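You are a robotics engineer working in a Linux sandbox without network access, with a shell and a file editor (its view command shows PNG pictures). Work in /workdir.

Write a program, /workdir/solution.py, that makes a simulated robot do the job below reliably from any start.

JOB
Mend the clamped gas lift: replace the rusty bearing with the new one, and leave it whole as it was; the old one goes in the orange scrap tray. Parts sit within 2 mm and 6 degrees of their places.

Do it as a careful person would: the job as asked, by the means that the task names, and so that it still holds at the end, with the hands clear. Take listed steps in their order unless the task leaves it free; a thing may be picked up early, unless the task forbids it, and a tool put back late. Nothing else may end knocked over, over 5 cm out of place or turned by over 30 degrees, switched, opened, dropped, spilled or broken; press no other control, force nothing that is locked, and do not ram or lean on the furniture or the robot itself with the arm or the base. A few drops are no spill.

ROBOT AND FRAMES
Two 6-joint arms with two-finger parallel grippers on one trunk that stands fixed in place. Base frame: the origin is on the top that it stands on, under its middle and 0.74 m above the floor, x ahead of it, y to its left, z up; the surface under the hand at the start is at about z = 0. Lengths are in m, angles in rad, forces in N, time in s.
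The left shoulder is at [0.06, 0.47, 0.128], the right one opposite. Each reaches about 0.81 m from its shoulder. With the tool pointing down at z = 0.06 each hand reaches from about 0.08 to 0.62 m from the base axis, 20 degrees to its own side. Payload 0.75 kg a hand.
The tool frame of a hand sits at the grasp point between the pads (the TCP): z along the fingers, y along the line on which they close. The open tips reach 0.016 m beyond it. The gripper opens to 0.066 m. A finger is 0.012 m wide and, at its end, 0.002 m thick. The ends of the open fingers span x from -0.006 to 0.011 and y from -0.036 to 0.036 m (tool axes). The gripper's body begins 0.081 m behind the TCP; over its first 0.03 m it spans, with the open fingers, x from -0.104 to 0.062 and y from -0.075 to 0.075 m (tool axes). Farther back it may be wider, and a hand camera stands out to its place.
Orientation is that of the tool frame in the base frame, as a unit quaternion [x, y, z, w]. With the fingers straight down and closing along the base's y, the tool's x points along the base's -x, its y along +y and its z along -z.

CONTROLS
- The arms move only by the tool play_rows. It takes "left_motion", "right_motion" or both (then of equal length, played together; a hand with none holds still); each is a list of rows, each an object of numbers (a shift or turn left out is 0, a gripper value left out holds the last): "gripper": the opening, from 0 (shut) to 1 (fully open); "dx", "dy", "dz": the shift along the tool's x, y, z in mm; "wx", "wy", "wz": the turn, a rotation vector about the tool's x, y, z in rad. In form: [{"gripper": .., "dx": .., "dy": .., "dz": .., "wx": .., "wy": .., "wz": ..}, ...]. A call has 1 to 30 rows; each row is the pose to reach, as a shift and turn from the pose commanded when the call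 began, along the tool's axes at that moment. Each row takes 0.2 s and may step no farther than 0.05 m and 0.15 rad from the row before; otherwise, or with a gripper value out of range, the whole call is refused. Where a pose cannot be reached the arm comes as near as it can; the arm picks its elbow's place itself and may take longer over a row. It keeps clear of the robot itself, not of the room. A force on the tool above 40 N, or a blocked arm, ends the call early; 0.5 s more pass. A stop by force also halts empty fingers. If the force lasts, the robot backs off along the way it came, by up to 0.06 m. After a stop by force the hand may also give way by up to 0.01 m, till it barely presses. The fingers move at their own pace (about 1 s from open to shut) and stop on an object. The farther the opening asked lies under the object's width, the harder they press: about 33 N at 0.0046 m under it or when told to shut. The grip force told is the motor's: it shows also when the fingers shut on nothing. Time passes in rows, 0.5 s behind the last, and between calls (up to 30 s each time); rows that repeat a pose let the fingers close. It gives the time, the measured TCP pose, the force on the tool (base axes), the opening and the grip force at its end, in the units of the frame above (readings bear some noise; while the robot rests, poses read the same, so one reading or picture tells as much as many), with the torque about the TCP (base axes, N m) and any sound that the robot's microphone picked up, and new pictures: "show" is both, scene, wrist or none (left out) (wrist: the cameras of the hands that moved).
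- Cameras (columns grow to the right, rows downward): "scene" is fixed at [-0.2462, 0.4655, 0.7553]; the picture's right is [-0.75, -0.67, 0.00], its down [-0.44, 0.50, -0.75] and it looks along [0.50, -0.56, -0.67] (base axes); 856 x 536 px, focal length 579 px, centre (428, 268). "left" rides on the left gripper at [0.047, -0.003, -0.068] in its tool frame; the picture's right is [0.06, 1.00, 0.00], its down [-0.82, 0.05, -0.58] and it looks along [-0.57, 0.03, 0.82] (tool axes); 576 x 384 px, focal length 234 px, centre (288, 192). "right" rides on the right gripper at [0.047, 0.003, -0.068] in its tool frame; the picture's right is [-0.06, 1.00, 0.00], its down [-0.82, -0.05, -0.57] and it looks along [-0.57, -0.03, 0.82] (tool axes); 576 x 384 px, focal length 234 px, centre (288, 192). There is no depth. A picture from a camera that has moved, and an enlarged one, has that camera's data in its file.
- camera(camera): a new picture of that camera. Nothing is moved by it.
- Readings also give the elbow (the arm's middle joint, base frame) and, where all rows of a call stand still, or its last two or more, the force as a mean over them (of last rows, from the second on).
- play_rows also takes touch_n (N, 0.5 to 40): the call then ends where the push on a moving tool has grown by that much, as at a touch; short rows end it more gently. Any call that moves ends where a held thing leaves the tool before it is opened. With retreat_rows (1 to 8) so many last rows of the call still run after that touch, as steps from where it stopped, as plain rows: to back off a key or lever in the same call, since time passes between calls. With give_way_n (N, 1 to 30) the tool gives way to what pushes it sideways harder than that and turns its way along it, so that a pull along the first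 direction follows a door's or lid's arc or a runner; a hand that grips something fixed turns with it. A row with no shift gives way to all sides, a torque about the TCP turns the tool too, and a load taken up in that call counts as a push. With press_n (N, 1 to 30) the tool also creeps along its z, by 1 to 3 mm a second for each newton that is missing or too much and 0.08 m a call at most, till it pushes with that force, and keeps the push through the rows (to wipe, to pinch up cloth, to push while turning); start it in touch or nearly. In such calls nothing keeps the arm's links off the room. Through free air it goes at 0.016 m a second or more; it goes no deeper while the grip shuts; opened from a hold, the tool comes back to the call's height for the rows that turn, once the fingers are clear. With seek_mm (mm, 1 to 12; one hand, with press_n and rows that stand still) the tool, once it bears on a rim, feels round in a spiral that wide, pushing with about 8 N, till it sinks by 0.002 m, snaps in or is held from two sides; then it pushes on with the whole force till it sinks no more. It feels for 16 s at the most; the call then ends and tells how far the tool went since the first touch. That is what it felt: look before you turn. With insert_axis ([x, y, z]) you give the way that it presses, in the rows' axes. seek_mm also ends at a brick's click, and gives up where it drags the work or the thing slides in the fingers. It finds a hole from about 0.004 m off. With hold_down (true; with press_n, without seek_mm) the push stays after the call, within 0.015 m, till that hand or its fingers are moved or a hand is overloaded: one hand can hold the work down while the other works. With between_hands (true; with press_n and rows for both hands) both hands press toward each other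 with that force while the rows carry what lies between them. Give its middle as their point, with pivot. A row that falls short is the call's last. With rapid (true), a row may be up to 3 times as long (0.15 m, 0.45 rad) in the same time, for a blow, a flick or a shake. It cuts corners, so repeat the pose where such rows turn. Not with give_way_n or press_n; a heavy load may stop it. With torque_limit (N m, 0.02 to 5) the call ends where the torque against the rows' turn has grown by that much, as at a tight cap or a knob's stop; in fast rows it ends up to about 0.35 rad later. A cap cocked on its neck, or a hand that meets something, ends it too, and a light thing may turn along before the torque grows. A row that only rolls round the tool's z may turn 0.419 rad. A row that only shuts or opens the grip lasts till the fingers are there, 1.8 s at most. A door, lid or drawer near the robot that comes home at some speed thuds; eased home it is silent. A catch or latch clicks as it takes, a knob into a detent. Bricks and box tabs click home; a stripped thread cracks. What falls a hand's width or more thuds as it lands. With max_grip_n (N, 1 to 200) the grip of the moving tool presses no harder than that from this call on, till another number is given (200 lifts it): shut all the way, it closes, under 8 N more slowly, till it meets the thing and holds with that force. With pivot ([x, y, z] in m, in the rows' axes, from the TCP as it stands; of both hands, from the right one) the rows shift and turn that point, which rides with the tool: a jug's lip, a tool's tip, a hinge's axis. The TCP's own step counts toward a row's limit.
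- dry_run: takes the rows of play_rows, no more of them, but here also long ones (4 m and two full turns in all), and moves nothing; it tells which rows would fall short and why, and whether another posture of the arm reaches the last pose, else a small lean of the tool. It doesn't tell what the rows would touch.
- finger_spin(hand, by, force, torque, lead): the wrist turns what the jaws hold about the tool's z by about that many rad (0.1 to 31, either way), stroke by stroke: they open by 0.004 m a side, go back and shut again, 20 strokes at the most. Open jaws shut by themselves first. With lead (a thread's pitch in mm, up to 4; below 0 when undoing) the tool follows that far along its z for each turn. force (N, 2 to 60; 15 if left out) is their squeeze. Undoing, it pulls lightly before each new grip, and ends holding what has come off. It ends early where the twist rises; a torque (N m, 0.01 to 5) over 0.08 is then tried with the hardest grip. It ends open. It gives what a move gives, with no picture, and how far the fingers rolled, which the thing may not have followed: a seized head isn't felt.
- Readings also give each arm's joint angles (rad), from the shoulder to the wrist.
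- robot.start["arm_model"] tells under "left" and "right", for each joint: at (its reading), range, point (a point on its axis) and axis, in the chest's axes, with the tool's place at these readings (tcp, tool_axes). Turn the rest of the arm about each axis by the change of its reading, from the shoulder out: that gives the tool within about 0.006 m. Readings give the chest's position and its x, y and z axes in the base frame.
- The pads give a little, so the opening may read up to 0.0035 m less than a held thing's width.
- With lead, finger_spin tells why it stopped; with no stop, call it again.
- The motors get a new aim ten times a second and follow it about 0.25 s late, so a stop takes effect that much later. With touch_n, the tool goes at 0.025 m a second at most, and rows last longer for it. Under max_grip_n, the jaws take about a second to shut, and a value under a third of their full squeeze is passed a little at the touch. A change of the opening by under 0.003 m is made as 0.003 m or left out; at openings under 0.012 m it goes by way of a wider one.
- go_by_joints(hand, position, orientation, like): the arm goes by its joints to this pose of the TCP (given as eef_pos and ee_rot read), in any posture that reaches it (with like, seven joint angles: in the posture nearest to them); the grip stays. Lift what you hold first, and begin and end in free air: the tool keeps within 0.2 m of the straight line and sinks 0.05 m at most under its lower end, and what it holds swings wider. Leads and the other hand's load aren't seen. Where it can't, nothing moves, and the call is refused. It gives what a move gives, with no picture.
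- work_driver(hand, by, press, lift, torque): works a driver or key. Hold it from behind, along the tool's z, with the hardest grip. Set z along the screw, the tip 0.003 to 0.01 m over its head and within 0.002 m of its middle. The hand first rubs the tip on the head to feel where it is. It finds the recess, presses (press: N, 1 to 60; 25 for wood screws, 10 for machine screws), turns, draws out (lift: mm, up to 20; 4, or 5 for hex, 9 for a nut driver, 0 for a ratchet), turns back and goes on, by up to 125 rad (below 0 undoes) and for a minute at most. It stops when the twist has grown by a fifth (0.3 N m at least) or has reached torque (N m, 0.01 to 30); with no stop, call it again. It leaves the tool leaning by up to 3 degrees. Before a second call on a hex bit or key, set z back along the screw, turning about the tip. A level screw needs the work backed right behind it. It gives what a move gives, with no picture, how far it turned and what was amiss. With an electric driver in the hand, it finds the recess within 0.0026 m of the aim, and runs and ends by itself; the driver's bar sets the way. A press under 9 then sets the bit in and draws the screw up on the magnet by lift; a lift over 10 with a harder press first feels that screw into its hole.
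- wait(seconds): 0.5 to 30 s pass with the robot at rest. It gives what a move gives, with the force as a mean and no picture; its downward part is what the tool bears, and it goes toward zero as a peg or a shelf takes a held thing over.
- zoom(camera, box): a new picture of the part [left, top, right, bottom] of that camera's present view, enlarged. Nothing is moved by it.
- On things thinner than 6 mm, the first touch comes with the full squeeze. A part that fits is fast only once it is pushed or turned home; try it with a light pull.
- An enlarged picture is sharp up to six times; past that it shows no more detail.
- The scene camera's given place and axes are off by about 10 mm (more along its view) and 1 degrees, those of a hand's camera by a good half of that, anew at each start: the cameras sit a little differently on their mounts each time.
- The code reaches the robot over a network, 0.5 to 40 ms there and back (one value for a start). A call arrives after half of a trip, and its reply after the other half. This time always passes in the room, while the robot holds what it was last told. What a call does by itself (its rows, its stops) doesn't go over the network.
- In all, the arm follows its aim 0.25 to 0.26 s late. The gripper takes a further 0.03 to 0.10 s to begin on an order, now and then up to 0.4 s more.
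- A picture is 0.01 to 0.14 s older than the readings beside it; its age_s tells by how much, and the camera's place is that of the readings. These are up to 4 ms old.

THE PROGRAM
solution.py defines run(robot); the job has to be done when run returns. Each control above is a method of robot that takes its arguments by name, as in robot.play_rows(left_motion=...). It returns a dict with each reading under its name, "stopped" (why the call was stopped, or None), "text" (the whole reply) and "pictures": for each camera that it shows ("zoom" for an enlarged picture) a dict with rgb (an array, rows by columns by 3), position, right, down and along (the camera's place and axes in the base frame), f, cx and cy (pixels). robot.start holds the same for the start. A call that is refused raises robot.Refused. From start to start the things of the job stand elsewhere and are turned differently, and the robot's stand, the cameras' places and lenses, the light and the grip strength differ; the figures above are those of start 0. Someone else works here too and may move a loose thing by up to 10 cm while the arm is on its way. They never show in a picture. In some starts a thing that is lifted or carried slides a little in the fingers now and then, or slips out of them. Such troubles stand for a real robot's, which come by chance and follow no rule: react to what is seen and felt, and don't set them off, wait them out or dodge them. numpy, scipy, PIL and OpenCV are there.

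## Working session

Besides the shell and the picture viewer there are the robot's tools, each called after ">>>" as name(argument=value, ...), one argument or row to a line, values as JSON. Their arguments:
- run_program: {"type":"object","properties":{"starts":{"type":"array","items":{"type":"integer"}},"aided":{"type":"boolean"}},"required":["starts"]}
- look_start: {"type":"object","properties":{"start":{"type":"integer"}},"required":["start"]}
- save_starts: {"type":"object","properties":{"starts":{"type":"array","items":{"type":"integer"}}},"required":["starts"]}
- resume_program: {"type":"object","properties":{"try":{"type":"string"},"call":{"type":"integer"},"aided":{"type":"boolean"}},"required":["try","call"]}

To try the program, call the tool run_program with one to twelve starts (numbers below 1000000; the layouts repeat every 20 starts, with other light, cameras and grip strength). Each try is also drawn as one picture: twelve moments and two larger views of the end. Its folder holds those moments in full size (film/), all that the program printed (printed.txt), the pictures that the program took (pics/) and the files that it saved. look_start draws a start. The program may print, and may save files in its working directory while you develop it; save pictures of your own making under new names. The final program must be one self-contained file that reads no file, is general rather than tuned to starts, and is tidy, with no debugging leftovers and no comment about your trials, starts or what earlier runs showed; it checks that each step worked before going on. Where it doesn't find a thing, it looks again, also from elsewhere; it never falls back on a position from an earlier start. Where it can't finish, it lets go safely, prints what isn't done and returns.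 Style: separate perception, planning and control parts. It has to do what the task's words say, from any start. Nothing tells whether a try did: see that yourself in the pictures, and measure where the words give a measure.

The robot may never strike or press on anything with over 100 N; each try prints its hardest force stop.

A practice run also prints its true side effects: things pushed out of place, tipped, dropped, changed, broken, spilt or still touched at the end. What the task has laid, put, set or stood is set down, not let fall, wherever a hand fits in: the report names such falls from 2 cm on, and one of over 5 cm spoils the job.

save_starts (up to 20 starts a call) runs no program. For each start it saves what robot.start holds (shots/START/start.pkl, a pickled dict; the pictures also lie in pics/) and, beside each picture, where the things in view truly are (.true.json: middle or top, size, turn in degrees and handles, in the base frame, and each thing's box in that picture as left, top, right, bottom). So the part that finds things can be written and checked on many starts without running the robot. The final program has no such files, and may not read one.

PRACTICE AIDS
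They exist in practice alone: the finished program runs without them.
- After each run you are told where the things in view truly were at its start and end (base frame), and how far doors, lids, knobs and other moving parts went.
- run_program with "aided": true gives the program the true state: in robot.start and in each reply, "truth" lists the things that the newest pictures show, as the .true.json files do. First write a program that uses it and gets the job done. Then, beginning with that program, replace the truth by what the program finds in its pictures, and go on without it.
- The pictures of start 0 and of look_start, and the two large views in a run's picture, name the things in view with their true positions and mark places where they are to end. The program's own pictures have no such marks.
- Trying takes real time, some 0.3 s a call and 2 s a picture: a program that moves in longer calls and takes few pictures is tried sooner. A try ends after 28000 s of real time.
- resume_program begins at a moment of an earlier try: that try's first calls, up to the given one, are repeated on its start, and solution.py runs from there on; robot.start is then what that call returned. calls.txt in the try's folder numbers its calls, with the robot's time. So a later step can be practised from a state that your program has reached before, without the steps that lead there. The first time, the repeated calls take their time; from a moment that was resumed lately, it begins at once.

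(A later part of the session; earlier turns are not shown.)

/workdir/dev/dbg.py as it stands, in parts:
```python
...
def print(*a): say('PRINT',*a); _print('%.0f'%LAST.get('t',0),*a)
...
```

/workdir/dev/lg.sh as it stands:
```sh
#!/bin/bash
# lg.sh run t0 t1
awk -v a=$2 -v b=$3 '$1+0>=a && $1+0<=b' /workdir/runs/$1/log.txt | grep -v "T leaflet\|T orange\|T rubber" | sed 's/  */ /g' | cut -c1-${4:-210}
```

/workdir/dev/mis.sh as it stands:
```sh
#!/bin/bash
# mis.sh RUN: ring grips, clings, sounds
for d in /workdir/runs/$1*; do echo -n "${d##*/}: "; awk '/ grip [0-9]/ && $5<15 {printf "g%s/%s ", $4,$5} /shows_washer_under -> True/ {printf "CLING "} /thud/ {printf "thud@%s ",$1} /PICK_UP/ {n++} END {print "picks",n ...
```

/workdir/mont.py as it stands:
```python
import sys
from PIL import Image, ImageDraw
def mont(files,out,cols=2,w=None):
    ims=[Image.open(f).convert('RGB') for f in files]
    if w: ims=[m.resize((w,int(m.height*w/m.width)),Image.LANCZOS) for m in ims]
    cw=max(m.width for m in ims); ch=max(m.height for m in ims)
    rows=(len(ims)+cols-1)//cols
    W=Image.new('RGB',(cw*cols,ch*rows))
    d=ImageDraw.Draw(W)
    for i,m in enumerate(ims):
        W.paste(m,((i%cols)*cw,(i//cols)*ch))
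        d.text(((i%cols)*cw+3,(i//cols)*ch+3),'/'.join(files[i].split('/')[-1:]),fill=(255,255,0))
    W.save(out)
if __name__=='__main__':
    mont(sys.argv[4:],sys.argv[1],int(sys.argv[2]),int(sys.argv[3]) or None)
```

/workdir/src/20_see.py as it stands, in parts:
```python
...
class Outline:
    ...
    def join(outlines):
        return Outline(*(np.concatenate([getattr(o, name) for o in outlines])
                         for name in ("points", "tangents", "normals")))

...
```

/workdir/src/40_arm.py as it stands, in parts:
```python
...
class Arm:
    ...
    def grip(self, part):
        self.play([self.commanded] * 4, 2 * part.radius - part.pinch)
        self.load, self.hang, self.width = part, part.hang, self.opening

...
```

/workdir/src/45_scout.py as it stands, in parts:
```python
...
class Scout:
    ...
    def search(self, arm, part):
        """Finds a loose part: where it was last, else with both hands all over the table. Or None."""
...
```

>>> run_program(
  starts=[23,32,33,36,37,38,44,45,47,48,49,54],
  aided=true,
)

```text
start 23: the program ran to its end; ended at 2985 s after 1690 calls; force stops 0; side effects: none; picture: runs/026_start23/film.png
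truly, at the start (base frame, m): new bearing middle [0.287, -0.206, 0.015], turned -99.0 degrees; outer tube middle [0.3, 0.0, 0.133], turned -90.0 degrees; brass washer middle [0.3, 0.0, 0.196], turned -90.0 degrees; retaining cap middle [0.3, 0.0, 0.207], turned -90.0 degrees; orange scrap tray top [0.316, 0.17, 0.004], turned -65.0 degrees; orange scrap tray middle [0.316, 0.17, 0.014], turned -65.0 degrees
truly, at the end (base frame, m): outer tube middle [0.301, 0.0, 0.133], turned -96.0 degrees; brass washer middle [0.3, 0.0, 0.196], turned -100.0 degrees; retaining cap middle [0.3, 0.0, 0.207], turned -95.0 degrees; rusty bearing middle [0.319, 0.168, 0.008], turned -101.0 degrees; orange scrap tray top [0.318, 0.168, 0.004], turned -65.0 degrees; orange scrap tray middle [0.318, 0.168, 0.014], turned -65.0 degrees
466 Trying to put on the new bearing: it has slipped out of the fingers
1176 Trying to put on the thrust washer: it doesn't come to stand
1546 Trying to put on the thrust washer: the fingers missed it
2185 Trying to put on the thrust washer: it doesn't come to stand
2644 Trying to put on the cushion ring: it has slipped out of the fingers
2670 Trying to put on the cushion ring: it has slipped out of the fingers
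2698 Trying to put on the cushion ring: it has slipped out of the fingers
2985 The lift is mended, and the rusty bearing lies in the tray.
2985 END cpu 658

start 32: the program ran to its end; ended at 986 s after 595 calls; force stops 0; side effects: none; picture: runs/026_start32/film.png
truly, at the start (base frame, m): new bearing middle [0.256, -0.184, 0.01], turned -95.0 degrees; outer tube middle [0.3, 0.0, 0.133], turned -90.0 degrees; brass washer middle [0.3, 0.0, 0.196], turned -90.0 degrees; retaining cap middle [0.3, 0.0, 0.207], turned -90.0 degrees; orange scrap tray top [0.216, 0.164, 0.004], turned -57.0 degrees; leaflet middle [0.482, -0.006, 0.133], turned -81.0 degrees
truly, at the end (base frame, m): outer tube middle [0.3, -0.001, 0.133], turned -97.0 degrees; brass washer middle [0.3, 0.0, 0.196], turned -93.0 degrees; retaining cap middle [0.3, 0.0, 0.207], turned -97.0 degrees; rusty bearing middle [0.219, 0.159, 0.008], turned -82.0 degrees; orange scrap tray top [0.217, 0.16, 0.004], turned -57.0 degrees; orange scrap tray middle [0.217, 0.16, 0.014], turned -57.0 degrees
626 Trying to put on the thrust washer: it has slipped out of the fingers
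773 Trying to put on the cushion ring: it has slipped out of the fingers
986 The lift is mended, and the rusty bearing lies in the tray.
986 END cpu 132

start 33: the program ran to its end; ended at 1132 s after 699 calls; force stops 0; side effects: none; picture: runs/026_start33/film.png
truly, at the start (base frame, m): new bearing middle [0.283, -0.2, 0.01], turned -83.0 degrees; outer tube middle [0.3, 0.0, 0.133], turned -90.0 degrees; brass washer middle [0.3, 0.0, 0.196], turned -90.0 degrees; retaining cap middle [0.3, 0.0, 0.207], turned -90.0 degrees; orange scrap tray top [0.29, 0.212, 0.004], turned -113.0 degrees; orange scrap tray middle [0.29, 0.212, 0.014], turned -113.0 degrees
truly, at the end (base frame, m): outer tube middle [0.3, 0.0, 0.133], turned -90.0 degrees; brass washer middle [0.3, 0.0, 0.196], turned -76.0 degrees; retaining cap middle [0.3, 0.0, 0.207], turned -109.0 degrees; rusty bearing middle [0.289, 0.201, 0.008], turned -75.0 degrees; orange scrap tray top [0.29, 0.211, 0.004], turned -113.0 degrees; orange scrap tray middle [0.29, 0.211, 0.014], turned -113.0 degrees; leaflet middle [0.529, 0.119, 0.133], turned -87.0 degrees
225 Trying to take off the cushion ring: it has slipped out of the fingers
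250 Trying to take off the cushion ring: it doesn't sit squarely in the fingers
300 Trying to take off the cushion ring: it doesn't sit squarely in the fingers
401 Trying to take off the thrust washer: it has slipped out of the fingers
591 Trying to put on the new bearing: it has slipped out of the fingers
674 Trying to put on the new bearing: it has slipped out of the fingers
849 Trying to put on the cushion ring: it isn't where it should be
1132 The lift is mended, and the rusty bearing lies in the tray.
1132 END cpu 103

start 36: the program ran to its end; ended at 1285 s after 784 calls; force stops 0; side effects: none; picture: runs/026_start36/film.png
truly, at the start (base frame, m): new bearing middle [0.27, -0.227, 0.01], turned -72.0 degrees; outer tube middle [0.3, -0.05, 0.133], turned -90.0 degrees; brass washer middle [0.3, -0.05, 0.196], turned -90.0 degrees; retaining cap middle [0.3, -0.05, 0.207], turned -90.0 degrees; orange scrap tray top [0.224, 0.063, 0.004], turned -115.0 degrees
truly, at the end (base frame, m): outer tube middle [0.3, -0.05, 0.133], turned -97.0 degrees; brass washer middle [0.3, -0.05, 0.196], turned -72.0 degrees; retaining cap middle [0.3, -0.05, 0.207], turned -97.0 degrees; rusty bearing middle [0.224, 0.054, 0.008], turned -93.0 degrees; orange scrap tray top [0.224, 0.061, 0.004], turned -115.0 degrees
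230 Trying to take off the cushion ring: it has slipped out of the fingers
383 Trying to take off the thrust washer: it has slipped out of the fingers
1285 The lift is mended, and the rusty bearing lies in the tray.
1285 END cpu 188

start 37: the program ran to its end; ended at 970 s after 591 calls; force stops 0; side effects: none; picture: runs/026_start37/film.png
truly, at the start (base frame, m): new bearing middle [0.283, -0.203, 0.01], turned -98.0 degrees; outer tube middle [0.3, 0.0, 0.133], turned -90.0 degrees; brass washer middle [0.3, 0.0, 0.196], turned -90.0 degrees; retaining cap middle [0.3, 0.0, 0.207], turned -90.0 degrees; orange scrap tray top [0.164, 0.195, 0.004], turned -86.0 degrees; orange scrap tray middle [0.164, 0.195, 0.014], turned -86.0 degrees
truly, at the end (base frame, m): outer tube middle [0.3, 0.0, 0.133], turned -97.0 degrees; brass washer middle [0.3, 0.0, 0.196], turned -73.0 degrees; retaining cap middle [0.3, 0.0, 0.207], turned -97.0 degrees; rusty bearing middle [0.167, 0.189, 0.008], turned -88.0 degrees; orange scrap tray top [0.166, 0.191, 0.004], turned -86.0 degrees; leaflet middle [0.451, 0.111, 0.133], turned -92.0 degrees; orange scrap tray middle [0.166, 0.191, 0.014], turned -86.0 degrees
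288 Trying to take off the thrust washer: it has slipped out of the fingers
703 Trying to put on the cushion ring: it has slipped out of the fingers
970 The lift is mended, and the rusty bearing lies in the tray.
970 END cpu 91

start 38: the program ran to its end; ended at 772 s after 481 calls; force stops 0; side effects: none; picture: runs/026_start38/film.png
truly, at the start (base frame, m): new bearing middle [0.255, -0.181, 0.01], turned -82.0 degrees; outer tube middle [0.3, 0.0, 0.133], turned -90.0 degrees; brass washer middle [0.3, 0.0, 0.196], turned -90.0 degrees; retaining cap middle [0.3, 0.0, 0.207], turned -90.0 degrees; orange scrap tray top [0.176, 0.133, 0.004], turned -81.0 degrees
truly, at the end (base frame, m): outer tube middle [0.301, 0.0, 0.133], turned -98.0 degrees; brass washer middle [0.3, 0.0, 0.196], turned -77.0 degrees; retaining cap middle [0.3, 0.0, 0.207], turned -98.0 degrees; rusty bearing middle [0.176, 0.124, 0.008], turned -92.0 degrees; orange scrap tray top [0.177, 0.13, 0.004], turned -81.0 degrees
772 The lift is mended, and the rusty bearing lies in the tray.
772 END cpu 62

start 44: the program ran to its end; ended at 787 s after 518 calls; force stops 0; side effects: none; picture: runs/026_start44/film.png
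truly, at the start (base frame, m): new bearing middle [0.255, -0.21, 0.022], turned -90.0 degrees; outer tube middle [0.3, -0.05, 0.133], turned -90.0 degrees; brass washer middle [0.3, -0.05, 0.196], turned -90.0 degrees; retaining cap middle [0.3, -0.05, 0.207], turned -90.0 degrees; orange scrap tray top [0.184, 0.046, 0.004], turned -64.0 degrees
truly, at the end (base frame, m): outer tube middle [0.3, -0.049, 0.133], turned -95.0 degrees; brass washer middle [0.3, -0.05, 0.196], turned -78.0 degrees; retaining cap middle [0.3, -0.05, 0.207], turned -98.0 degrees; rusty bearing middle [0.182, 0.039, 0.008], turned -97.0 degrees; orange scrap tray top [0.185, 0.043, 0.004], turned -64.0 degrees
787 The lift is mended, and the rusty bearing lies in the tray.
787 END cpu 43

start 45: the program ran to its end; ended at 799 s after 513 calls; force stops 0; side effects: none; picture: runs/026_start45/film.png
truly, at the start (base frame, m): new bearing middle [0.29, -0.227, 0.01], turned -79.0 degrees; outer tube middle [0.3, -0.05, 0.133], turned -90.0 degrees; brass washer middle [0.3, -0.05, 0.196], turned -90.0 degrees; retaining cap middle [0.3, -0.05, 0.207], turned -90.0 degrees; orange scrap tray top [0.198, 0.138, 0.004], turned -59.0 degrees; leaflet middle [0.522, -0.037, 0.133], turned -73.0 degrees
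truly, at the end (base frame, m): outer tube middle [0.3, -0.05, 0.133], turned -96.0 degrees; brass washer middle [0.3, -0.05, 0.196], turned -74.0 degrees; retaining cap middle [0.3, -0.05, 0.207], turned -99.0 degrees; rusty bearing middle [0.199, 0.135, 0.008], turned -86.0 degrees; orange scrap tray top [0.2, 0.135, 0.004], turned -59.0 degrees
216 Trying to take off the cushion ring: it has slipped out of the fingers
798 The lift is mended, and the rusty bearing lies in the tray.
798 END cpu 74

start 47: the program ran to its end; ended at 302 s after 209 calls; force stops 0; side effects: none; picture: runs/026_start47/film.png
truly, at the start (base frame, m): new bearing middle [0.229, -0.306, 0.01], turned -103.0 degrees; outer tube middle [0.25, -0.1, 0.133], turned -90.0 degrees; brass washer middle [0.25, -0.1, 0.196], turned -90.0 degrees; retaining cap middle [0.25, -0.1, 0.207], turned -90.0 degrees; orange scrap tray top [0.203, 0.033, 0.004], turned -97.0 degrees
truly, at the end (base frame, m): rubber bumper middle [0.25, -0.1, 0.135], turned -90.0 degrees; thrust washer middle [0.25, -0.1, 0.171], turned -90.0 degrees; new bearing middle [0.229, -0.306, 0.01], turned -103.0 degrees; thrust washer middle [0.25, -0.1, 0.181], turned -84.0 degrees; cushion ring middle [0.25, -0.1, 0.187], turned -72.0 degrees; outer tube middle [0.129, -0.14, 0.061], turned -80.0 degrees; brass washer middle [0.408, -0.495, 0.002], turned -161.0 degrees; retaining cap middle [0.446, -0.465, 0.008], turned -154.0 degrees; rusty bearing middle [0.25, -0.1, 0.176], turned -90.0 degrees; orange scrap tray top [0.203, 0.033, 0.004], turned -97.0 degrees
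220 Trying to take off the cushion ring: it has slipped out of the fingers
274 Trying to take off the thrust washer: it isn't where it should be
302 Stopped: no hand reaches the thrust washer. Not done: take off the thrust washer, put the rusty bearing into the tray, put on the new bearing, put on the thrust washer, put on the cushion ring, put on the outer tube, put on the brass washer, put on the retaining cap, withdraw the hands.
302 END cpu 26

start 48: the program ran to its end; ended at 805 s after 508 calls; force stops 0; side effects: none; picture: runs/026_start48/film.png
truly, at the start (base frame, m): new bearing middle [0.228, -0.312, 0.01], turned -87.0 degrees; outer tube middle [0.25, -0.1, 0.133], turned -90.0 degrees; brass washer middle [0.25, -0.1, 0.196], turned -90.0 degrees; retaining cap middle [0.25, -0.1, 0.207], turned -90.0 degrees; orange scrap tray top [0.279, 0.156, 0.004], turned -102.0 degrees; leaflet middle [0.5, -0.134, 0.133], turned -81.0 degrees
truly, at the end (base frame, m): outer tube middle [0.251, -0.1, 0.133], turned -96.0 degrees; brass washer middle [0.25, -0.1, 0.196], turned -74.0 degrees; retaining cap middle [0.25, -0.1, 0.207], turned -96.0 degrees; rusty bearing middle [0.278, 0.151, 0.008], turned -77.0 degrees; orange scrap tray top [0.277, 0.154, 0.004], turned -102.0 degrees; leaflet middle [0.5, -0.134, 0.133], turned -81.0 degrees; orange scrap tray middle [0.277, 0.154, 0.014], turned -102.0 degrees
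805 The lift is mended, and the rusty bearing lies in the tray.
805 END cpu 76

start 49: the program ran to its end; ended at 767 s after 481 calls; force stops 0; side effects: none; picture: runs/026_start49/film.png
truly, at the start (base frame, m): new bearing middle [0.207, -0.285, 0.01], turned -85.0 degrees; outer tube middle [0.25, -0.1, 0.133], turned -90.0 degrees; brass washer middle [0.25, -0.1, 0.196], turned -90.0 degrees; retaining cap middle [0.25, -0.1, 0.207], turned -90.0 degrees; orange scrap tray top [0.202, 0.073, 0.004], turned -118.0 degrees; leaflet middle [0.427, -0.147, 0.133], turned -88.0 degrees
truly, at the end (base frame, m): outer tube middle [0.25, -0.099, 0.133], turned -99.0 degrees; brass washer middle [0.25, -0.1, 0.196], turned -76.0 degrees; retaining cap middle [0.25, -0.1, 0.207], turned -98.0 degrees; rusty bearing middle [0.205, 0.068, 0.008], turned -89.0 degrees; orange scrap tray top [0.204, 0.068, 0.004], turned -118.0 degrees; leaflet middle [0.427, -0.147, 0.133], turned -88.0 degrees
560 Trying to put on the cushion ring: it has slipped out of the fingers
766 The lift is mended, and the rusty bearing lies in the tray.
766 END cpu 64

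start 54: the program ran to its end; ended at 210 s after 297 calls; force stops 0; side effects: none; picture: runs/026_start54/film.png
truly, at the start (base frame, m): new bearing middle [0.189, -0.174, 0.01], turned -79.0 degrees; outer tube middle [0.2, 0.0, 0.133], turned -90.0 degrees; brass washer middle [0.2, 0.0, 0.196], turned -90.0 degrees; retaining cap middle [0.2, 0.0, 0.207], turned -90.0 degrees; orange scrap tray top [0.226, 0.132, 0.004], turned -103.0 degrees; leaflet middle [0.476, 0.052, 0.133], turned -96.0 degrees
truly, at the end (base frame, m): new bearing middle [0.189, -0.174, 0.01], turned -79.0 degrees; outer tube middle [0.2, 0.0, 0.133], turned -90.0 degrees; brass washer middle [0.2, 0.0, 0.196], turned -90.0 degrees; retaining cap middle [0.2, 0.0, 0.207], turned -90.0 degrees; orange scrap tray top [0.226, 0.132, 0.004], turned -103.0 degrees; leaflet middle [0.476, 0.052, 0.133], turned -96.0 degrees; orange scrap tray middle [0.226, 0.132, 0.014], turned -103.0 degrees
26 Trying to find the things: the left hand can't measure the lift
52 Trying to find the things: the left hand can't measure the lift
78 Trying to find the things: the left hand can't measure the lift
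103 Trying to find the things: the left hand can't measure the lift
128 Trying to find the things: the left hand can't measure the lift
154 Trying to find the things: the left hand can't measure the lift
179 Trying to find the things: the left hand can't measure the lift
205 Trying to find the things: the left hand can't measure the lift
210 Stopped: 8 attempts have failed. Not done: find the things, take off the retaining cap, take off the brass washer, take off the outer tube, take off the cushion ring, take off the thrust washer, put the rusty bearing into the tray, put on the new bearing, put on the thrust washer, put on the cushion ring, put on the outer tube, put on the brass washer, put on the retaining cap, withdraw the hands.
210 END cpu 48
```

```bash
cd /workdir && dev/mis.sh 026; cat > dev/slips.py <<'E'
import sys,glob,re
for d in sorted(glob.glob('/workdir/runs/%s*'%sys.argv[1])):
    L=[re.sub(' +',' ',l.strip()) for l in open(d+'/log.txt')]; grip=step=None
    for i,l in enumerate(L):
        w=l.split()
        if len(w)<3: continue
        if w[2]=='grip': grip=w
        if w[2].isupper() and w[2] not in('T','PRINT'): step=w[2]
        if 'left the tool' in l:
            T=[x for x in L[i+1:i+4] if ' T ' in x]
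            print(d[-7:],w[0],step,'grip %s/%s %.1fs ago'%(grip[3],grip[4],float(w[0])-float(grip[0])),re.search(r'row \d+',l).group(0),'thud' if 'thud' in l else '',T[0].split(' T ')[1] if T else '')
E
python3 dev/slips.py 026
```

```text
026_start23: g24.3/9.5 g23.1/0.0 picks 35
026_start32: g24.2/9.1 g23.7/3.2 picks 9
026_start33: g23.9/6.3 g23.6/0.1 g23.2/0.2 g23.2/1.1 thud@400.6 thud@583.8 thud@673.5 g23.2/0.6 picks 10
026_start36: g24.3/7.6 thud@230.9 g23.0/0.0 g23.0/0.2 g23.0/0.8 picks 13
026_start37: g24.4/6.8 thud@286.9 g22.8/1.0 picks 9
026_start38: g24.6/5.8 g23.9/4.0 picks 6
026_start44: g24.5/5.3 g23.8/4.3 picks 6
026_start45: g24.3/6.7 g23.0/0.4 g23.0/1.0 picks 6
026_start47: g23.9/4.1 g23.1/0.5 picks 2
026_start48: g24.0/7.9 g23.2/0.5 picks 6
026_start49: g24.3/9.3 g23.5/3.1 picks 6
026_start54: picks 
start23 465.1 HOVER grip 22.8/33.4 1.3s ago row 2  new bearing [0.274, -0.198, 0.01] tilt 0
start23 2643.7 HOVER grip 25.5/32.6 83.1s ago row 3  cushion ring [0.418, -0.423, 0.004] tilt 1
start23 2669.8 HOVER grip 25.5/32.6 109.2s ago row 3  cushion ring [0.418, -0.423, 0.005] tilt 1
start23 2697.0 HOVER grip 25.5/32.6 136.4s ago row 3  
start32 624.9 THREAD grip 27.5/33.1 3.5s ago row 3  thrust washer [0.489, -0.4, 0.002] tilt 0
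start32 772.3 THREAD grip 23.7/3.2 27.2s ago row 7  cushion ring [0.3, 0.0, 0.2] tilt 1
start33 224.0 HOVER grip 23.9/6.3 1.5s ago row 3  
start33 400.6 LAY_ASIDE grip 25.5/32.2 8.8s ago row 21 thud thrust washer [0.352, -0.4, 0.002] tilt 0Traceback (most recent call last):
  File "/workdir/dev/slips.py", line 11, in <module>
    print(d[-7:],w[0],step,'grip %s/%s %.1fs ago'%(grip[3],grip[4],float(w[0])-float(grip[0])),re.search(r'row \d+',l).group(0),'thud' if 'thud' in l else '',T[0].split(' T ')[1] if T else '')
                                                                                               ^^^^^^^^^^^^^^^^^^^^^^^^^^^^^
AttributeError: 'NoneType' object has no attribute 'group'
```

```bash
cd /workdir && sed -i "s/re.search(r'row \\\\d+',l).group(0)/re.findall(r'row \\\\d+',l)/" dev/slips.py && sed -i "s/if w\[2\].isupper() and w\[2\] not in('T','PRINT')/if w[2].isupper() and w[2] not in('T','PRINT','HOVER')/" dev/slips.py && python3 dev/slips.py 026 | tail -n +7; python3 dev/slips.py 025; python3 dev/slips.py 021
```

```text
start33 224.0 TAKE_OFF grip 23.9/6.3 1.5s ago ['row 3']  
start33 400.6 LAY_ASIDE grip 25.5/32.2 8.8s ago ['row 21'] thud thrust washer [0.352, -0.4, 0.002] tilt 0
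start33 583.8 THREAD grip 24.7/31.8 8.3s ago [] thud new bearing [0.226, -0.286, 0.007] tilt 17
start33 673.5 LAY_ASIDE grip 24.7/31.7 13.6s ago ['row 12'] thud new bearing [0.376, -0.424, 0.004] tilt 180
start36 229.0 LAY_ASIDE grip 24.3/7.6 8.3s ago ['row 15']  cushion ring [0.336, -0.334, 0.25] tilt 3
start36 382.1 TAKE_OFF grip 25.9/26.6 1.9s ago ['row 7']  
start37 286.9 SET_DOWN grip 27.6/25.7 11.8s ago ['row 8'] thud thrust washer [0.473, -0.419, 0.002] tilt 0
start37 702.5 PICK_UP grip 25.8/25.9 69.0s ago ['row 4']  cushion ring [0.435, -0.524, 0.004] tilt 1
start45 215.6 TAKE_OFF grip 24.3/6.7 2.1s ago ['row 6']  cushion ring [0.3, -0.05, 0.202] tilt 6
start47 219.6 TAKE_OFF grip 23.9/4.1 1.5s ago ['row 3']  thrust washer [0.25, -0.1, 0.181] tilt 0
start49 559.4 THREAD grip 23.5/3.1 22.3s ago ['row 5']  cushion ring [0.25, -0.099, 0.208] tilt 8
start10 307.3 SET_DOWN grip 25.7/33.3 10.2s ago ['row 3'] thud thrust washer [0.28, -0.298, 0.007] tilt 21
start10 491.0 LAY_ASIDE grip 25.4/33.3 4.7s ago ['row 8'] thud thrust washer [0.494, -0.503, 0.002] tilt 0
_start6 226.7 TAKE_OFF grip 24.3/6.5 1.6s ago ['row 3']  cushion ring [0.3, 0.0, 0.188] tilt 5
start11 152.3 GRASP grip 24.4/3.8 3.0s ago ['row 8']  
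_start2 165.0 GRASP grip 24.2/6.6 2.1s ago ['row 4']  
_start6 271.8 SPOT grip 23.7/26.5 10.4s ago ['row 8'] thud rusty bearing [0.268, 0.246, 0.008] tilt 0
_start6 375.8 GRASP grip 23.7/26.5 114.4s ago ['row 3']  rusty bearing [0.234, 0.272, 0.008] tilt 1
```

```bash
cd /workdir && dev/lg.sh 026_start54 8 27 200 | head -40; dev/lg.sh 026_start47 218 303 170 | grep -v " pic \| T [^ct]" | cut -d' ' -f2,4- | head -50
```

```text
 11.5 #6 pic 3 at [214.2 67.7 249.7]
 11.5 #6 find_patch -> <[197.8 15.2 215. ] tilt 0.0 sh 0.78>
 13.1 #8 pic 4 at [197.3 14.8 259.1]
 13.1 #8 find_patch -> <[200.8 10.4 215. ] tilt 0.0 sh 0.98>
 13.1 #9 pic 5 at [197.3 14.8 259.1]
 13.1 #9 find_part outer tube [200.8 10.4 194. ] 0.005 0.020 -> <[201.1 9.9 190.6] tilt 0.0 sh 1.00>
 13.1 #10 pic 6 at [197.3 14.8 259.1]
 13.1 #10 find_part retaining cap [201.1 9.9 211.6] 0.003 0.003 -> <[201. 9.2 212.1] tilt 0.0 sh 1.00>
 13.1 #11 pic 7 at [197.3 14.8 259. ]
 13.1 #11 find_rectangle -> <[203.2 14.1 17.7] tilt 3.9 sh 0.61>
 13.1 #11 level [0. 0. 0.] -> [-1.435 0.63 0. ]
 15.3 #13 pic 8 at [198.9 7.7 259.6]
 15.3 #13 find_patch -> <[200.6 8.5 212.4] tilt 0.0 sh 0.97>
 15.3 #14 pic 9 at [198.9 7.7 259.6]
 15.3 #14 find_part outer tube [200.6 8.5 191.4] 0.005 0.020 -> <[200.7 8.1 191.3] tilt 0.0 sh 1.00>
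 15.3 #15 pic 10 at [198.9 7.7 259.6]
 15.3 #15 find_part retaining cap [200.7 8.1 212.3] 0.003 0.003 -> <[200.9 8. 212.4] tilt 0.0 sh 1.00>
 15.3 #16 pic 11 at [198.9 7.7 259.6]
 15.3 #16 find_rectangle -> <[200.1 24.5 -8.8] tilt 3.6 sh 0.45>
 15.3 #16 level [-1.438 0.642 0. ] -> [-5.675 0.431 0. ]
 17.6 #18 pic 12 at [199.9 3.6 259.6]
 17.6 #18 find_patch -> <[201.4 4. 213.1] tilt 0.0 sh 0.89>
 17.6 #19 pic 13 at [199.9 3.6 259.6]
 17.6 #19 find_part outer tube [201.4 4. 192.1] 0.005 0.020 -> <[200.9 2.1 192.6] tilt 0.0 sh 1.00>
 17.6 #20 pic 14 at [199.9 3.6 259.7]
 17.6 #20 find_part retaining cap [200.9 2.1 213.6] 0.003 0.003 -> <[201.2 3.7 213.3] tilt 0.0 sh 1.00>
 17.6 #21 pic 15 at [199.9 3.6 259.7]
 17.6 #21 find_rectangle -> <[199.7 -11.2 8.3] tilt 1.2 sh 0.58>
 17.6 #21 level [-5.685 0.443 0. ] -> [-1.54 0.044 0. ]
 19.8 #23 pic 16 at [201.6 7.6 256.8]
 19.8 #23 find_patch -> <[201.3 8.2 213. ] tilt 0.0 sh 0.95>
 19.8 #24 pic 17 at [201.5 7.6 256.8]
 19.8 #24 find_part outer tube [201.3 8.2 192. ] 0.005 0.020 -> <[201.6 8. 191.5] tilt 0.0 sh 0.99>
 19.8 #25 pic 18 at [201.4 7.6 256.9]
 19.8 #25 find_part retaining cap [201.6 8. 212.5] 0.003 0.003 -> <[201.6 8. 212.6] tilt 0.0 sh 1.00>
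 19.8 #26 pic 19 at [201.4 7.6 256.9]
 19.8 #26 find_rectangle -> <[201.9 22. 3.5] tilt 5.2 sh 0.40>
 19.8 #26 level [-1.525 0.019 0. ] -> [-5.346 0.106 0. ]
 22.0 #28 pic 20 at [201.7 4.3 260.3]
 22.0 #28 find_patch -> <[201.5 4.3 213.1] tilt 0.0 sh 0.90>
218.1 T thrust washer [0.25, -0.1, 0.181] tilt 2
218.1 grip 23.9 4.1 at [ 248.8 -104.3 185.6]
219.6 !! play_rows {'stopped': 'stopped in row 3 (right hand): the held thing left the tool; the commanded pose is now the measured one'}
219.6 T thrust washer [0.25, -0.1, 0.181] tilt 0
219.6 T cushion ring [0.25, -0.1, 0.193] tilt 1
220.3 T cushion ring [0.25, -0.1, 0.192] tilt 1
220.3 PRINT Trying to take off the cushion ring: it has slipped out of the fingers
220.3 RECOVER cushion ring
221.9 T thrust washer [0.25, -0.1, 0.181] tilt 1
221.9 T cushion ring [0.25, -0.1, 0.187] tilt 1
223.0 LOOK_ON_ROD right cushion ring
225.7 T thrust washer [0.25, -0.1, 0.171] tilt 1
225.7 find_part cushion ring [ 249.4 -103.6 203.2] 0.008 0.014 -> <[ 249.9 -103.6 191.2] tilt 0.0 sh 1.00>
225.7 REMOVE cushion ring
225.7 FETCH right cushion ring
225.7 TAKE_OFF right cushion ring
227.2 HOVER right cushion ring [ 249.4 -103.6 191.2] az83 0.006
228.6 settle 1 [[-1.6 -0.4 -44.1] [1.1 -0.2 -1.6 F1]] bias [ 0.4 -0.1 -0.6]
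228.6 find_part cushion ring [ 249.4 -103.6 191.2] 0.008 0.006 -> <[ 250. -103.8 191.1] tilt 0.0 sh 1.00>
228.6 hover -> <[ 250. -103.8 191.1] tilt 0.0 sh 1.00>
236.9 sink True [[0.3 -0.4 1.0 F-1] [0.9 -0.0 2.3 F-1] [-1.3 -0.4 -0.3 F1] [-1.7 -0.3 1.5 F-0] [0.6 0.1 2.2 F-1] [-0.0 -0.5 0.1 F3]] off [ 0. 0.5 -0.1] at [ 249.9 -
238.1 settle 1 [[-0.0 -0.5 -1.9] [0.4 0.0 0.7 F1]] bias [ 0.4 -0.7 -0.3]
239.6 grip 23.1 0.5 at [ 249.6 -104.8 185.4]
241.8 find_part cushion ring [ 251.4 -103.8 208.5] 0.009 0.005 -> <[ 250.6 -103.2 202.5] tilt 0.0 sh 0.51>
241.8 check_grip right -> [ 0.4 -1.8 1. ]
241.8 shows_washer_under -> False
244.0 find_part cushion ring [ 251.6 -104.6 225.6] 0.009 0.005 -> <[ 251.3 -106.9 219.8] tilt 0.0 sh 0.47>
244.0 check_grip right -> [-2. -0.7 -0.4]
244.0 LAY_ASIDE right
248.6 SET_DOWN right [ 400. -440. -0.2] az25 az25
251.5 settle 1 [[-2.0 2.1 -230.3] [-1.4 0.7 -0.8 F1]] bias [-0.1 -0.4 -0.6]
262.1 sink False [[0.8 1.6 2.3 F-1] [-1.6 0.4 1.2 F-1] [0.4 0.7 1.3 F1] [0.9 0.7 2.8 F-1] [-0.2 -0.6 0.2 F0] [-0.8 -0.2 -2.5 F10] [-2.2 0.0 -5.8 F28]] off [ 2.2 -0.
266.1 find_part cushion ring [ 402.2 -440. 4.9] 0.010 0.010 -> None
266.1 REMOVE thrust washer
266.1 FETCH right thrust washer
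266.1 TAKE_OFF right thrust washer
272.2 HOVER right thrust washer [ 249.4 -103.6 183.2] az83 0.006
273.7 settle 1 [[-1.2 0.1 -52.6] [0.4 -0.9 1.5 F-3]] bias [ 0.1 0.1 -0.1]
273.7 find_part thrust washer [ 249.4 -103.6 183.2] 0.008 0.006 -> None
273.7 PRINT Trying to take off the thrust washer: it isn't where it should be
273.7 RECOVER thrust washer
275.9 LOOK_ON_ROD right thrust washer
278.6 find_part thrust washer [ 249.4 -103.6 196.7] 0.008 0.015 -> None
278.6 REMOVE thrust washer
278.6 FETCH right thrust washer
278.6 SEARCH right thrust washer
278.6 LOOK_OVER right thrust washer [ 249.8 -103.2 2.8]
280.2 LOCATE right thrust washer [ 249.8 -103.2 2.8] 0.250
280.2 spot_part -> 
280.2 find_part thrust washer [ 263.6 -140.4 2.8] 0.005 0.025 -> <[ 264.3 -136.3 0.2] tilt 58.7 sh 0.69>
```

```bash
cd /workdir && python3 mont.py m.png 3 576 runs/026_start54/007*.png runs/026_start54/011*.png runs/026_start54/015*.png $(ls runs/026_start38/*measure_lift*.png | sed -n '5p;$p') $(ls runs/026_start49/*measure_lift*.png | tail -1); for d in runs/025* runs/026*; do awk '/MEASURE_LIFT/ {m=1; printf " | %s",$4} /MEASURE_BOARD|REMOVE/ {m=0} m && /find_rectangle/ {printf " %s", $NF} END {print ""}' $d/log.txt | cut -c1-150; done
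```

```text
 | left 0.67> 0.52> | right 0.70>
 | left 0.48> 0.54> | right 0.58>
 | left 0.60> 0.58> | right 0.64>
 | left 0.61> 0.61> | right 0.61>
 | left 0.56> 0.53> | right 0.68>
 | left 0.56> 0.57> | right 0.66>
 | left 0.45> 0.39> 0.48> 0.39> 0.43> 0.39> | right 0.73>
 | left 0.47> 0.58> | right 0.62>
 | left 0.55> 0.45> | right 0.67>
 | left 0.52> 0.50> | right 0.71>
 | left 0.59> 0.60> | right 0.64>
 | left 0.56> | right 0.69>
 | left 0.66> 0.58> | right 0.70>
 | left 0.56> | right 0.70>
 | left 0.54> 0.45> | right 0.71>
 | left 0.57> 0.51> | right 0.64>
 | left 0.48> 0.53> | right 0.51>
 | left 0.61> 0.45> 0.58> 0.40> 0.58> 0.43> | left 0.58> 0.44> 0.64> 0.42> 0.67> 0.48> | left 0.60> 0.44> 0.65> 0.48> 0.67> 0.44> | left 0.64> 0.45> 0
```

View /workdir/m.png

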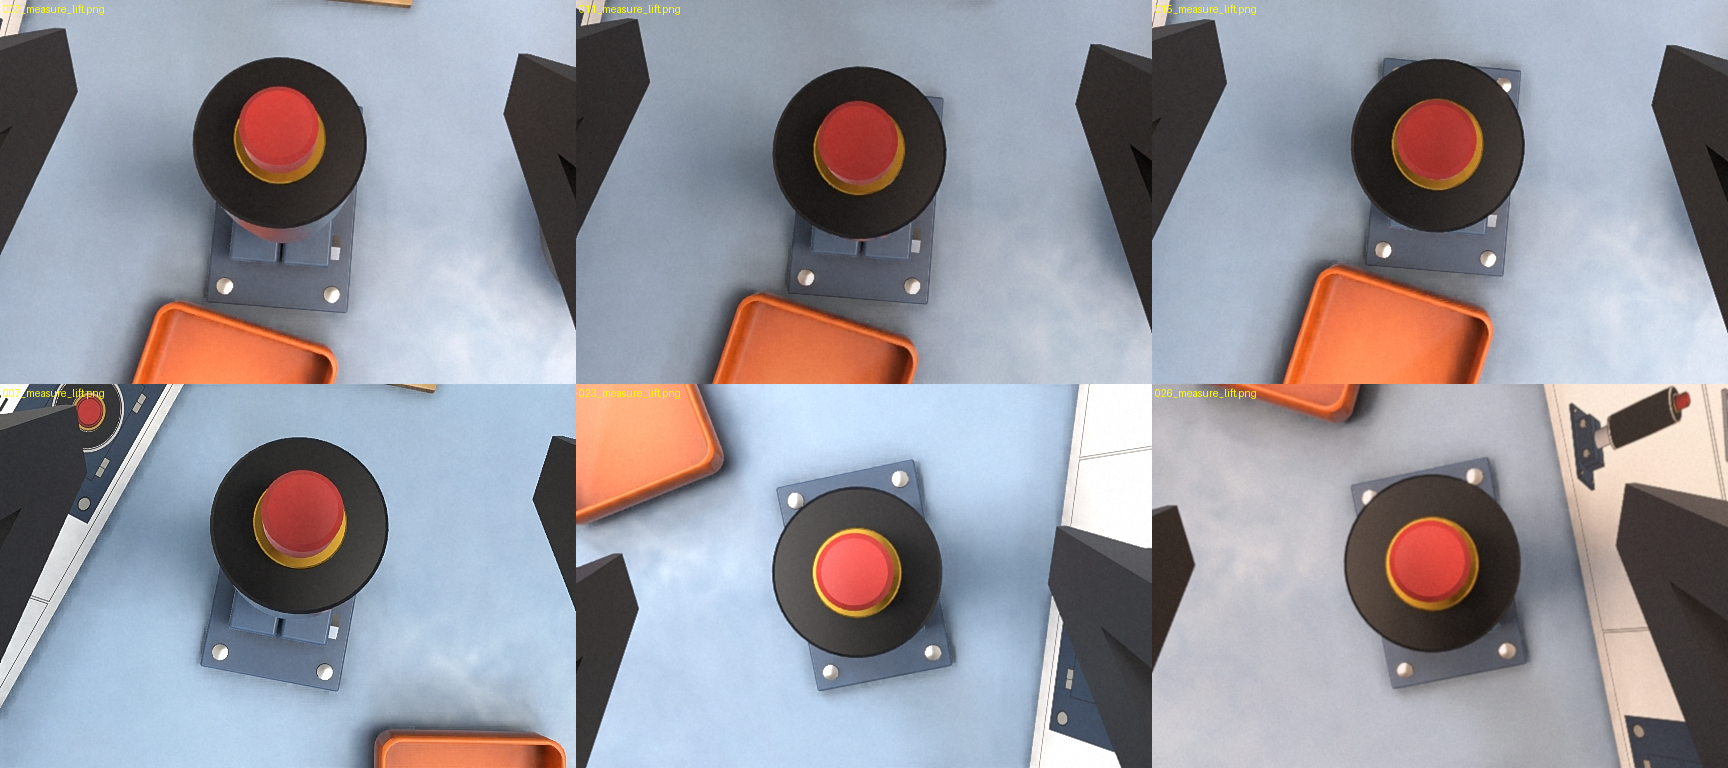

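```bash
cd /workdir && cat > dev/grips.py <<'E'
import sys,glob,re
name=sys.argv[2]
for d in sorted(sum([glob.glob('/workdir/runs/%s*'%r) for r in sys.argv[1].split(',')],[])):
    L=[re.sub(' +',' ',l.strip()).split() for l in open(d+'/log.txt')]; cur=None; out=[]
    for w in L:
        if len(w)<4: continue
        if w[2] in('TAKE_OFF','PICK_UP'): cur=w[4]; kind=w[2][0]
        if cur!=name: continue
        if w[2]=='grip': out.append('%s%s/%.0f'%(kind,w[3],float(w[4])))
        if w[2]=='check_grip' and out and '[' not in out[-1]:
            x,y,z=map(float,re.findall(r'-?[\d.]+',' '.join(w[5:]))); out[-1]+='[%.0f,%.1f]'%(x*.866+z*.5,x*.5-z*.866)
        if 'left the tool' in ' '.join(w): out.append('SLIP')
    print(d[-11:],' '.join(out)[:200])
E
python3 dev/grips.py 025,026 thrust; dev/lg.sh 026_start37 272 288 200 | cut -d' ' -f2,4- | grep -v "pic "
```

```text
/025_start0 T27.8/34[1,3.1] P25.7/33 P25.7/33 P25.7/33 P25.4/33[1,2.3]
/025_start1 T27.4/32[1,4.8] P25.6/33 P25.6/32[2,2.9]
025_start10 P25.7/33 SLIP P25.7/33 P25.4/33 SLIP P25.7/33 P25.4/33 P25.4/33[1,2.8]
025_start11 T26.1/21[2,3.1] P26.1/21 P25.7/21[2,1.5]
025_start15 T25.8/21[0,3.5] P25.8/22 P25.6/20[3,2.3]
/025_start6 T27.9/26[1,3.7] P25.8/25[4,1.1]
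026_start23 T25.5/34[2,4.2] P27.6/33 P25.5/33 P25.5/33 P25.5/33 P25.5/33 P27.6/33 P25.5/33 P27.6/34 P25.5/33 P27.6/33 P25.5/33 P27.6/33 P0.0/26 P27.6/33 P27.6/34 P25.8/33 P27.6/32 P25.8/32 P25.8/33 P26.1/33 P25.5
026_start32 T27.4/33[0,4.1] P27.5/33 P25.8/33 P27.5/33 SLIP P25.8/33[5,3.3]
026_start33 T25.5/32[1,4.7] SLIP P25.5/32 P25.8/32[4,3.6]
026_start36 T25.9/27 SLIP T25.8/26[2,4.1] P25.8/27 P25.8/26 P25.8/27 P27.7/26 P25.8/26 P25.8/26[5,3.1]
026_start37 T27.6/26[2,4.7] SLIP P25.6/26 P27.6/26 P25.8/26[6,2.9]
026_start38 T27.7/33[1,4.7] P25.6/33[6,3.4]
026_start44 T27.7/33[2,4.5] P25.6/33[6,3.0]
026_start45 T25.9/24[3,5.1] P25.6/24[2,3.2]
026_start47 
026_start48 T25.6/33[2,4.2] P25.6/33[4,2.8]
026_start49 T27.5/33[1,4.9] P25.7/33[1,3.6]
026_start54 
272.4 sink True [[0.0 0.6 1.7 F-2] [1.4 0.3 1.7 F-4] [-0.1 0.3 1.8 F-1] [0.2 -0.6 0.0 F-0] [1.4 0.1 -0.6 F-3] [0.3 -0.7 -0.6 F-0]] off [-0.3 0.7 0.6] at [299.4 -4.2 179.3] F [-1.2, -1.3, -0.5]
273.5 settle 1 [[0.3 -0.7 -2.6] [-0.2 0.4 -0.1 F-2]] bias [ 0.5 1.1 -1.1]
275.1 T thrust washer [0.3, 0.0, 0.182] tilt 2
275.1 grip 27.6 25.7 at [300. -5.3 176.8]
278.2 T thrust washer [0.301, 0.002, 0.221] tilt 2
278.2 T rusty bearing [0.3, 0.0, 0.177] tilt 2
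278.2 find_part thrust washer [301.4 -3.9 220.7] 0.009 0.005 -> <[301.6 -2. 221.2] tilt 0.0 sh 0.85>
278.2 check_grip right -> [ 3.8 -0.1 -3.2]
278.2 LAY_ASIDE right
284.2 T thrust washer [0.475, -0.417, 0.256] tilt 3
284.2 SET_DOWN right [ 470. -420. -1.9] az27 az27
286.9 !! play_rows {'stopped': 'stopped in row 8 (right hand): the held thing left the tool; the commanded pose is now the measured one', 'heard': 'thud'}
286.9 T thrust washer [0.473, -0.419, 0.002] tilt 0
287.6 settle 0 [[-0.7 -1.3 -239.2]] bias [ 0.5 1.1 -1.1]
287.6 PRINT Trying to take off the thrust washer: it has slipped out of the fingers
287.6 RECOVER thrust washer
```

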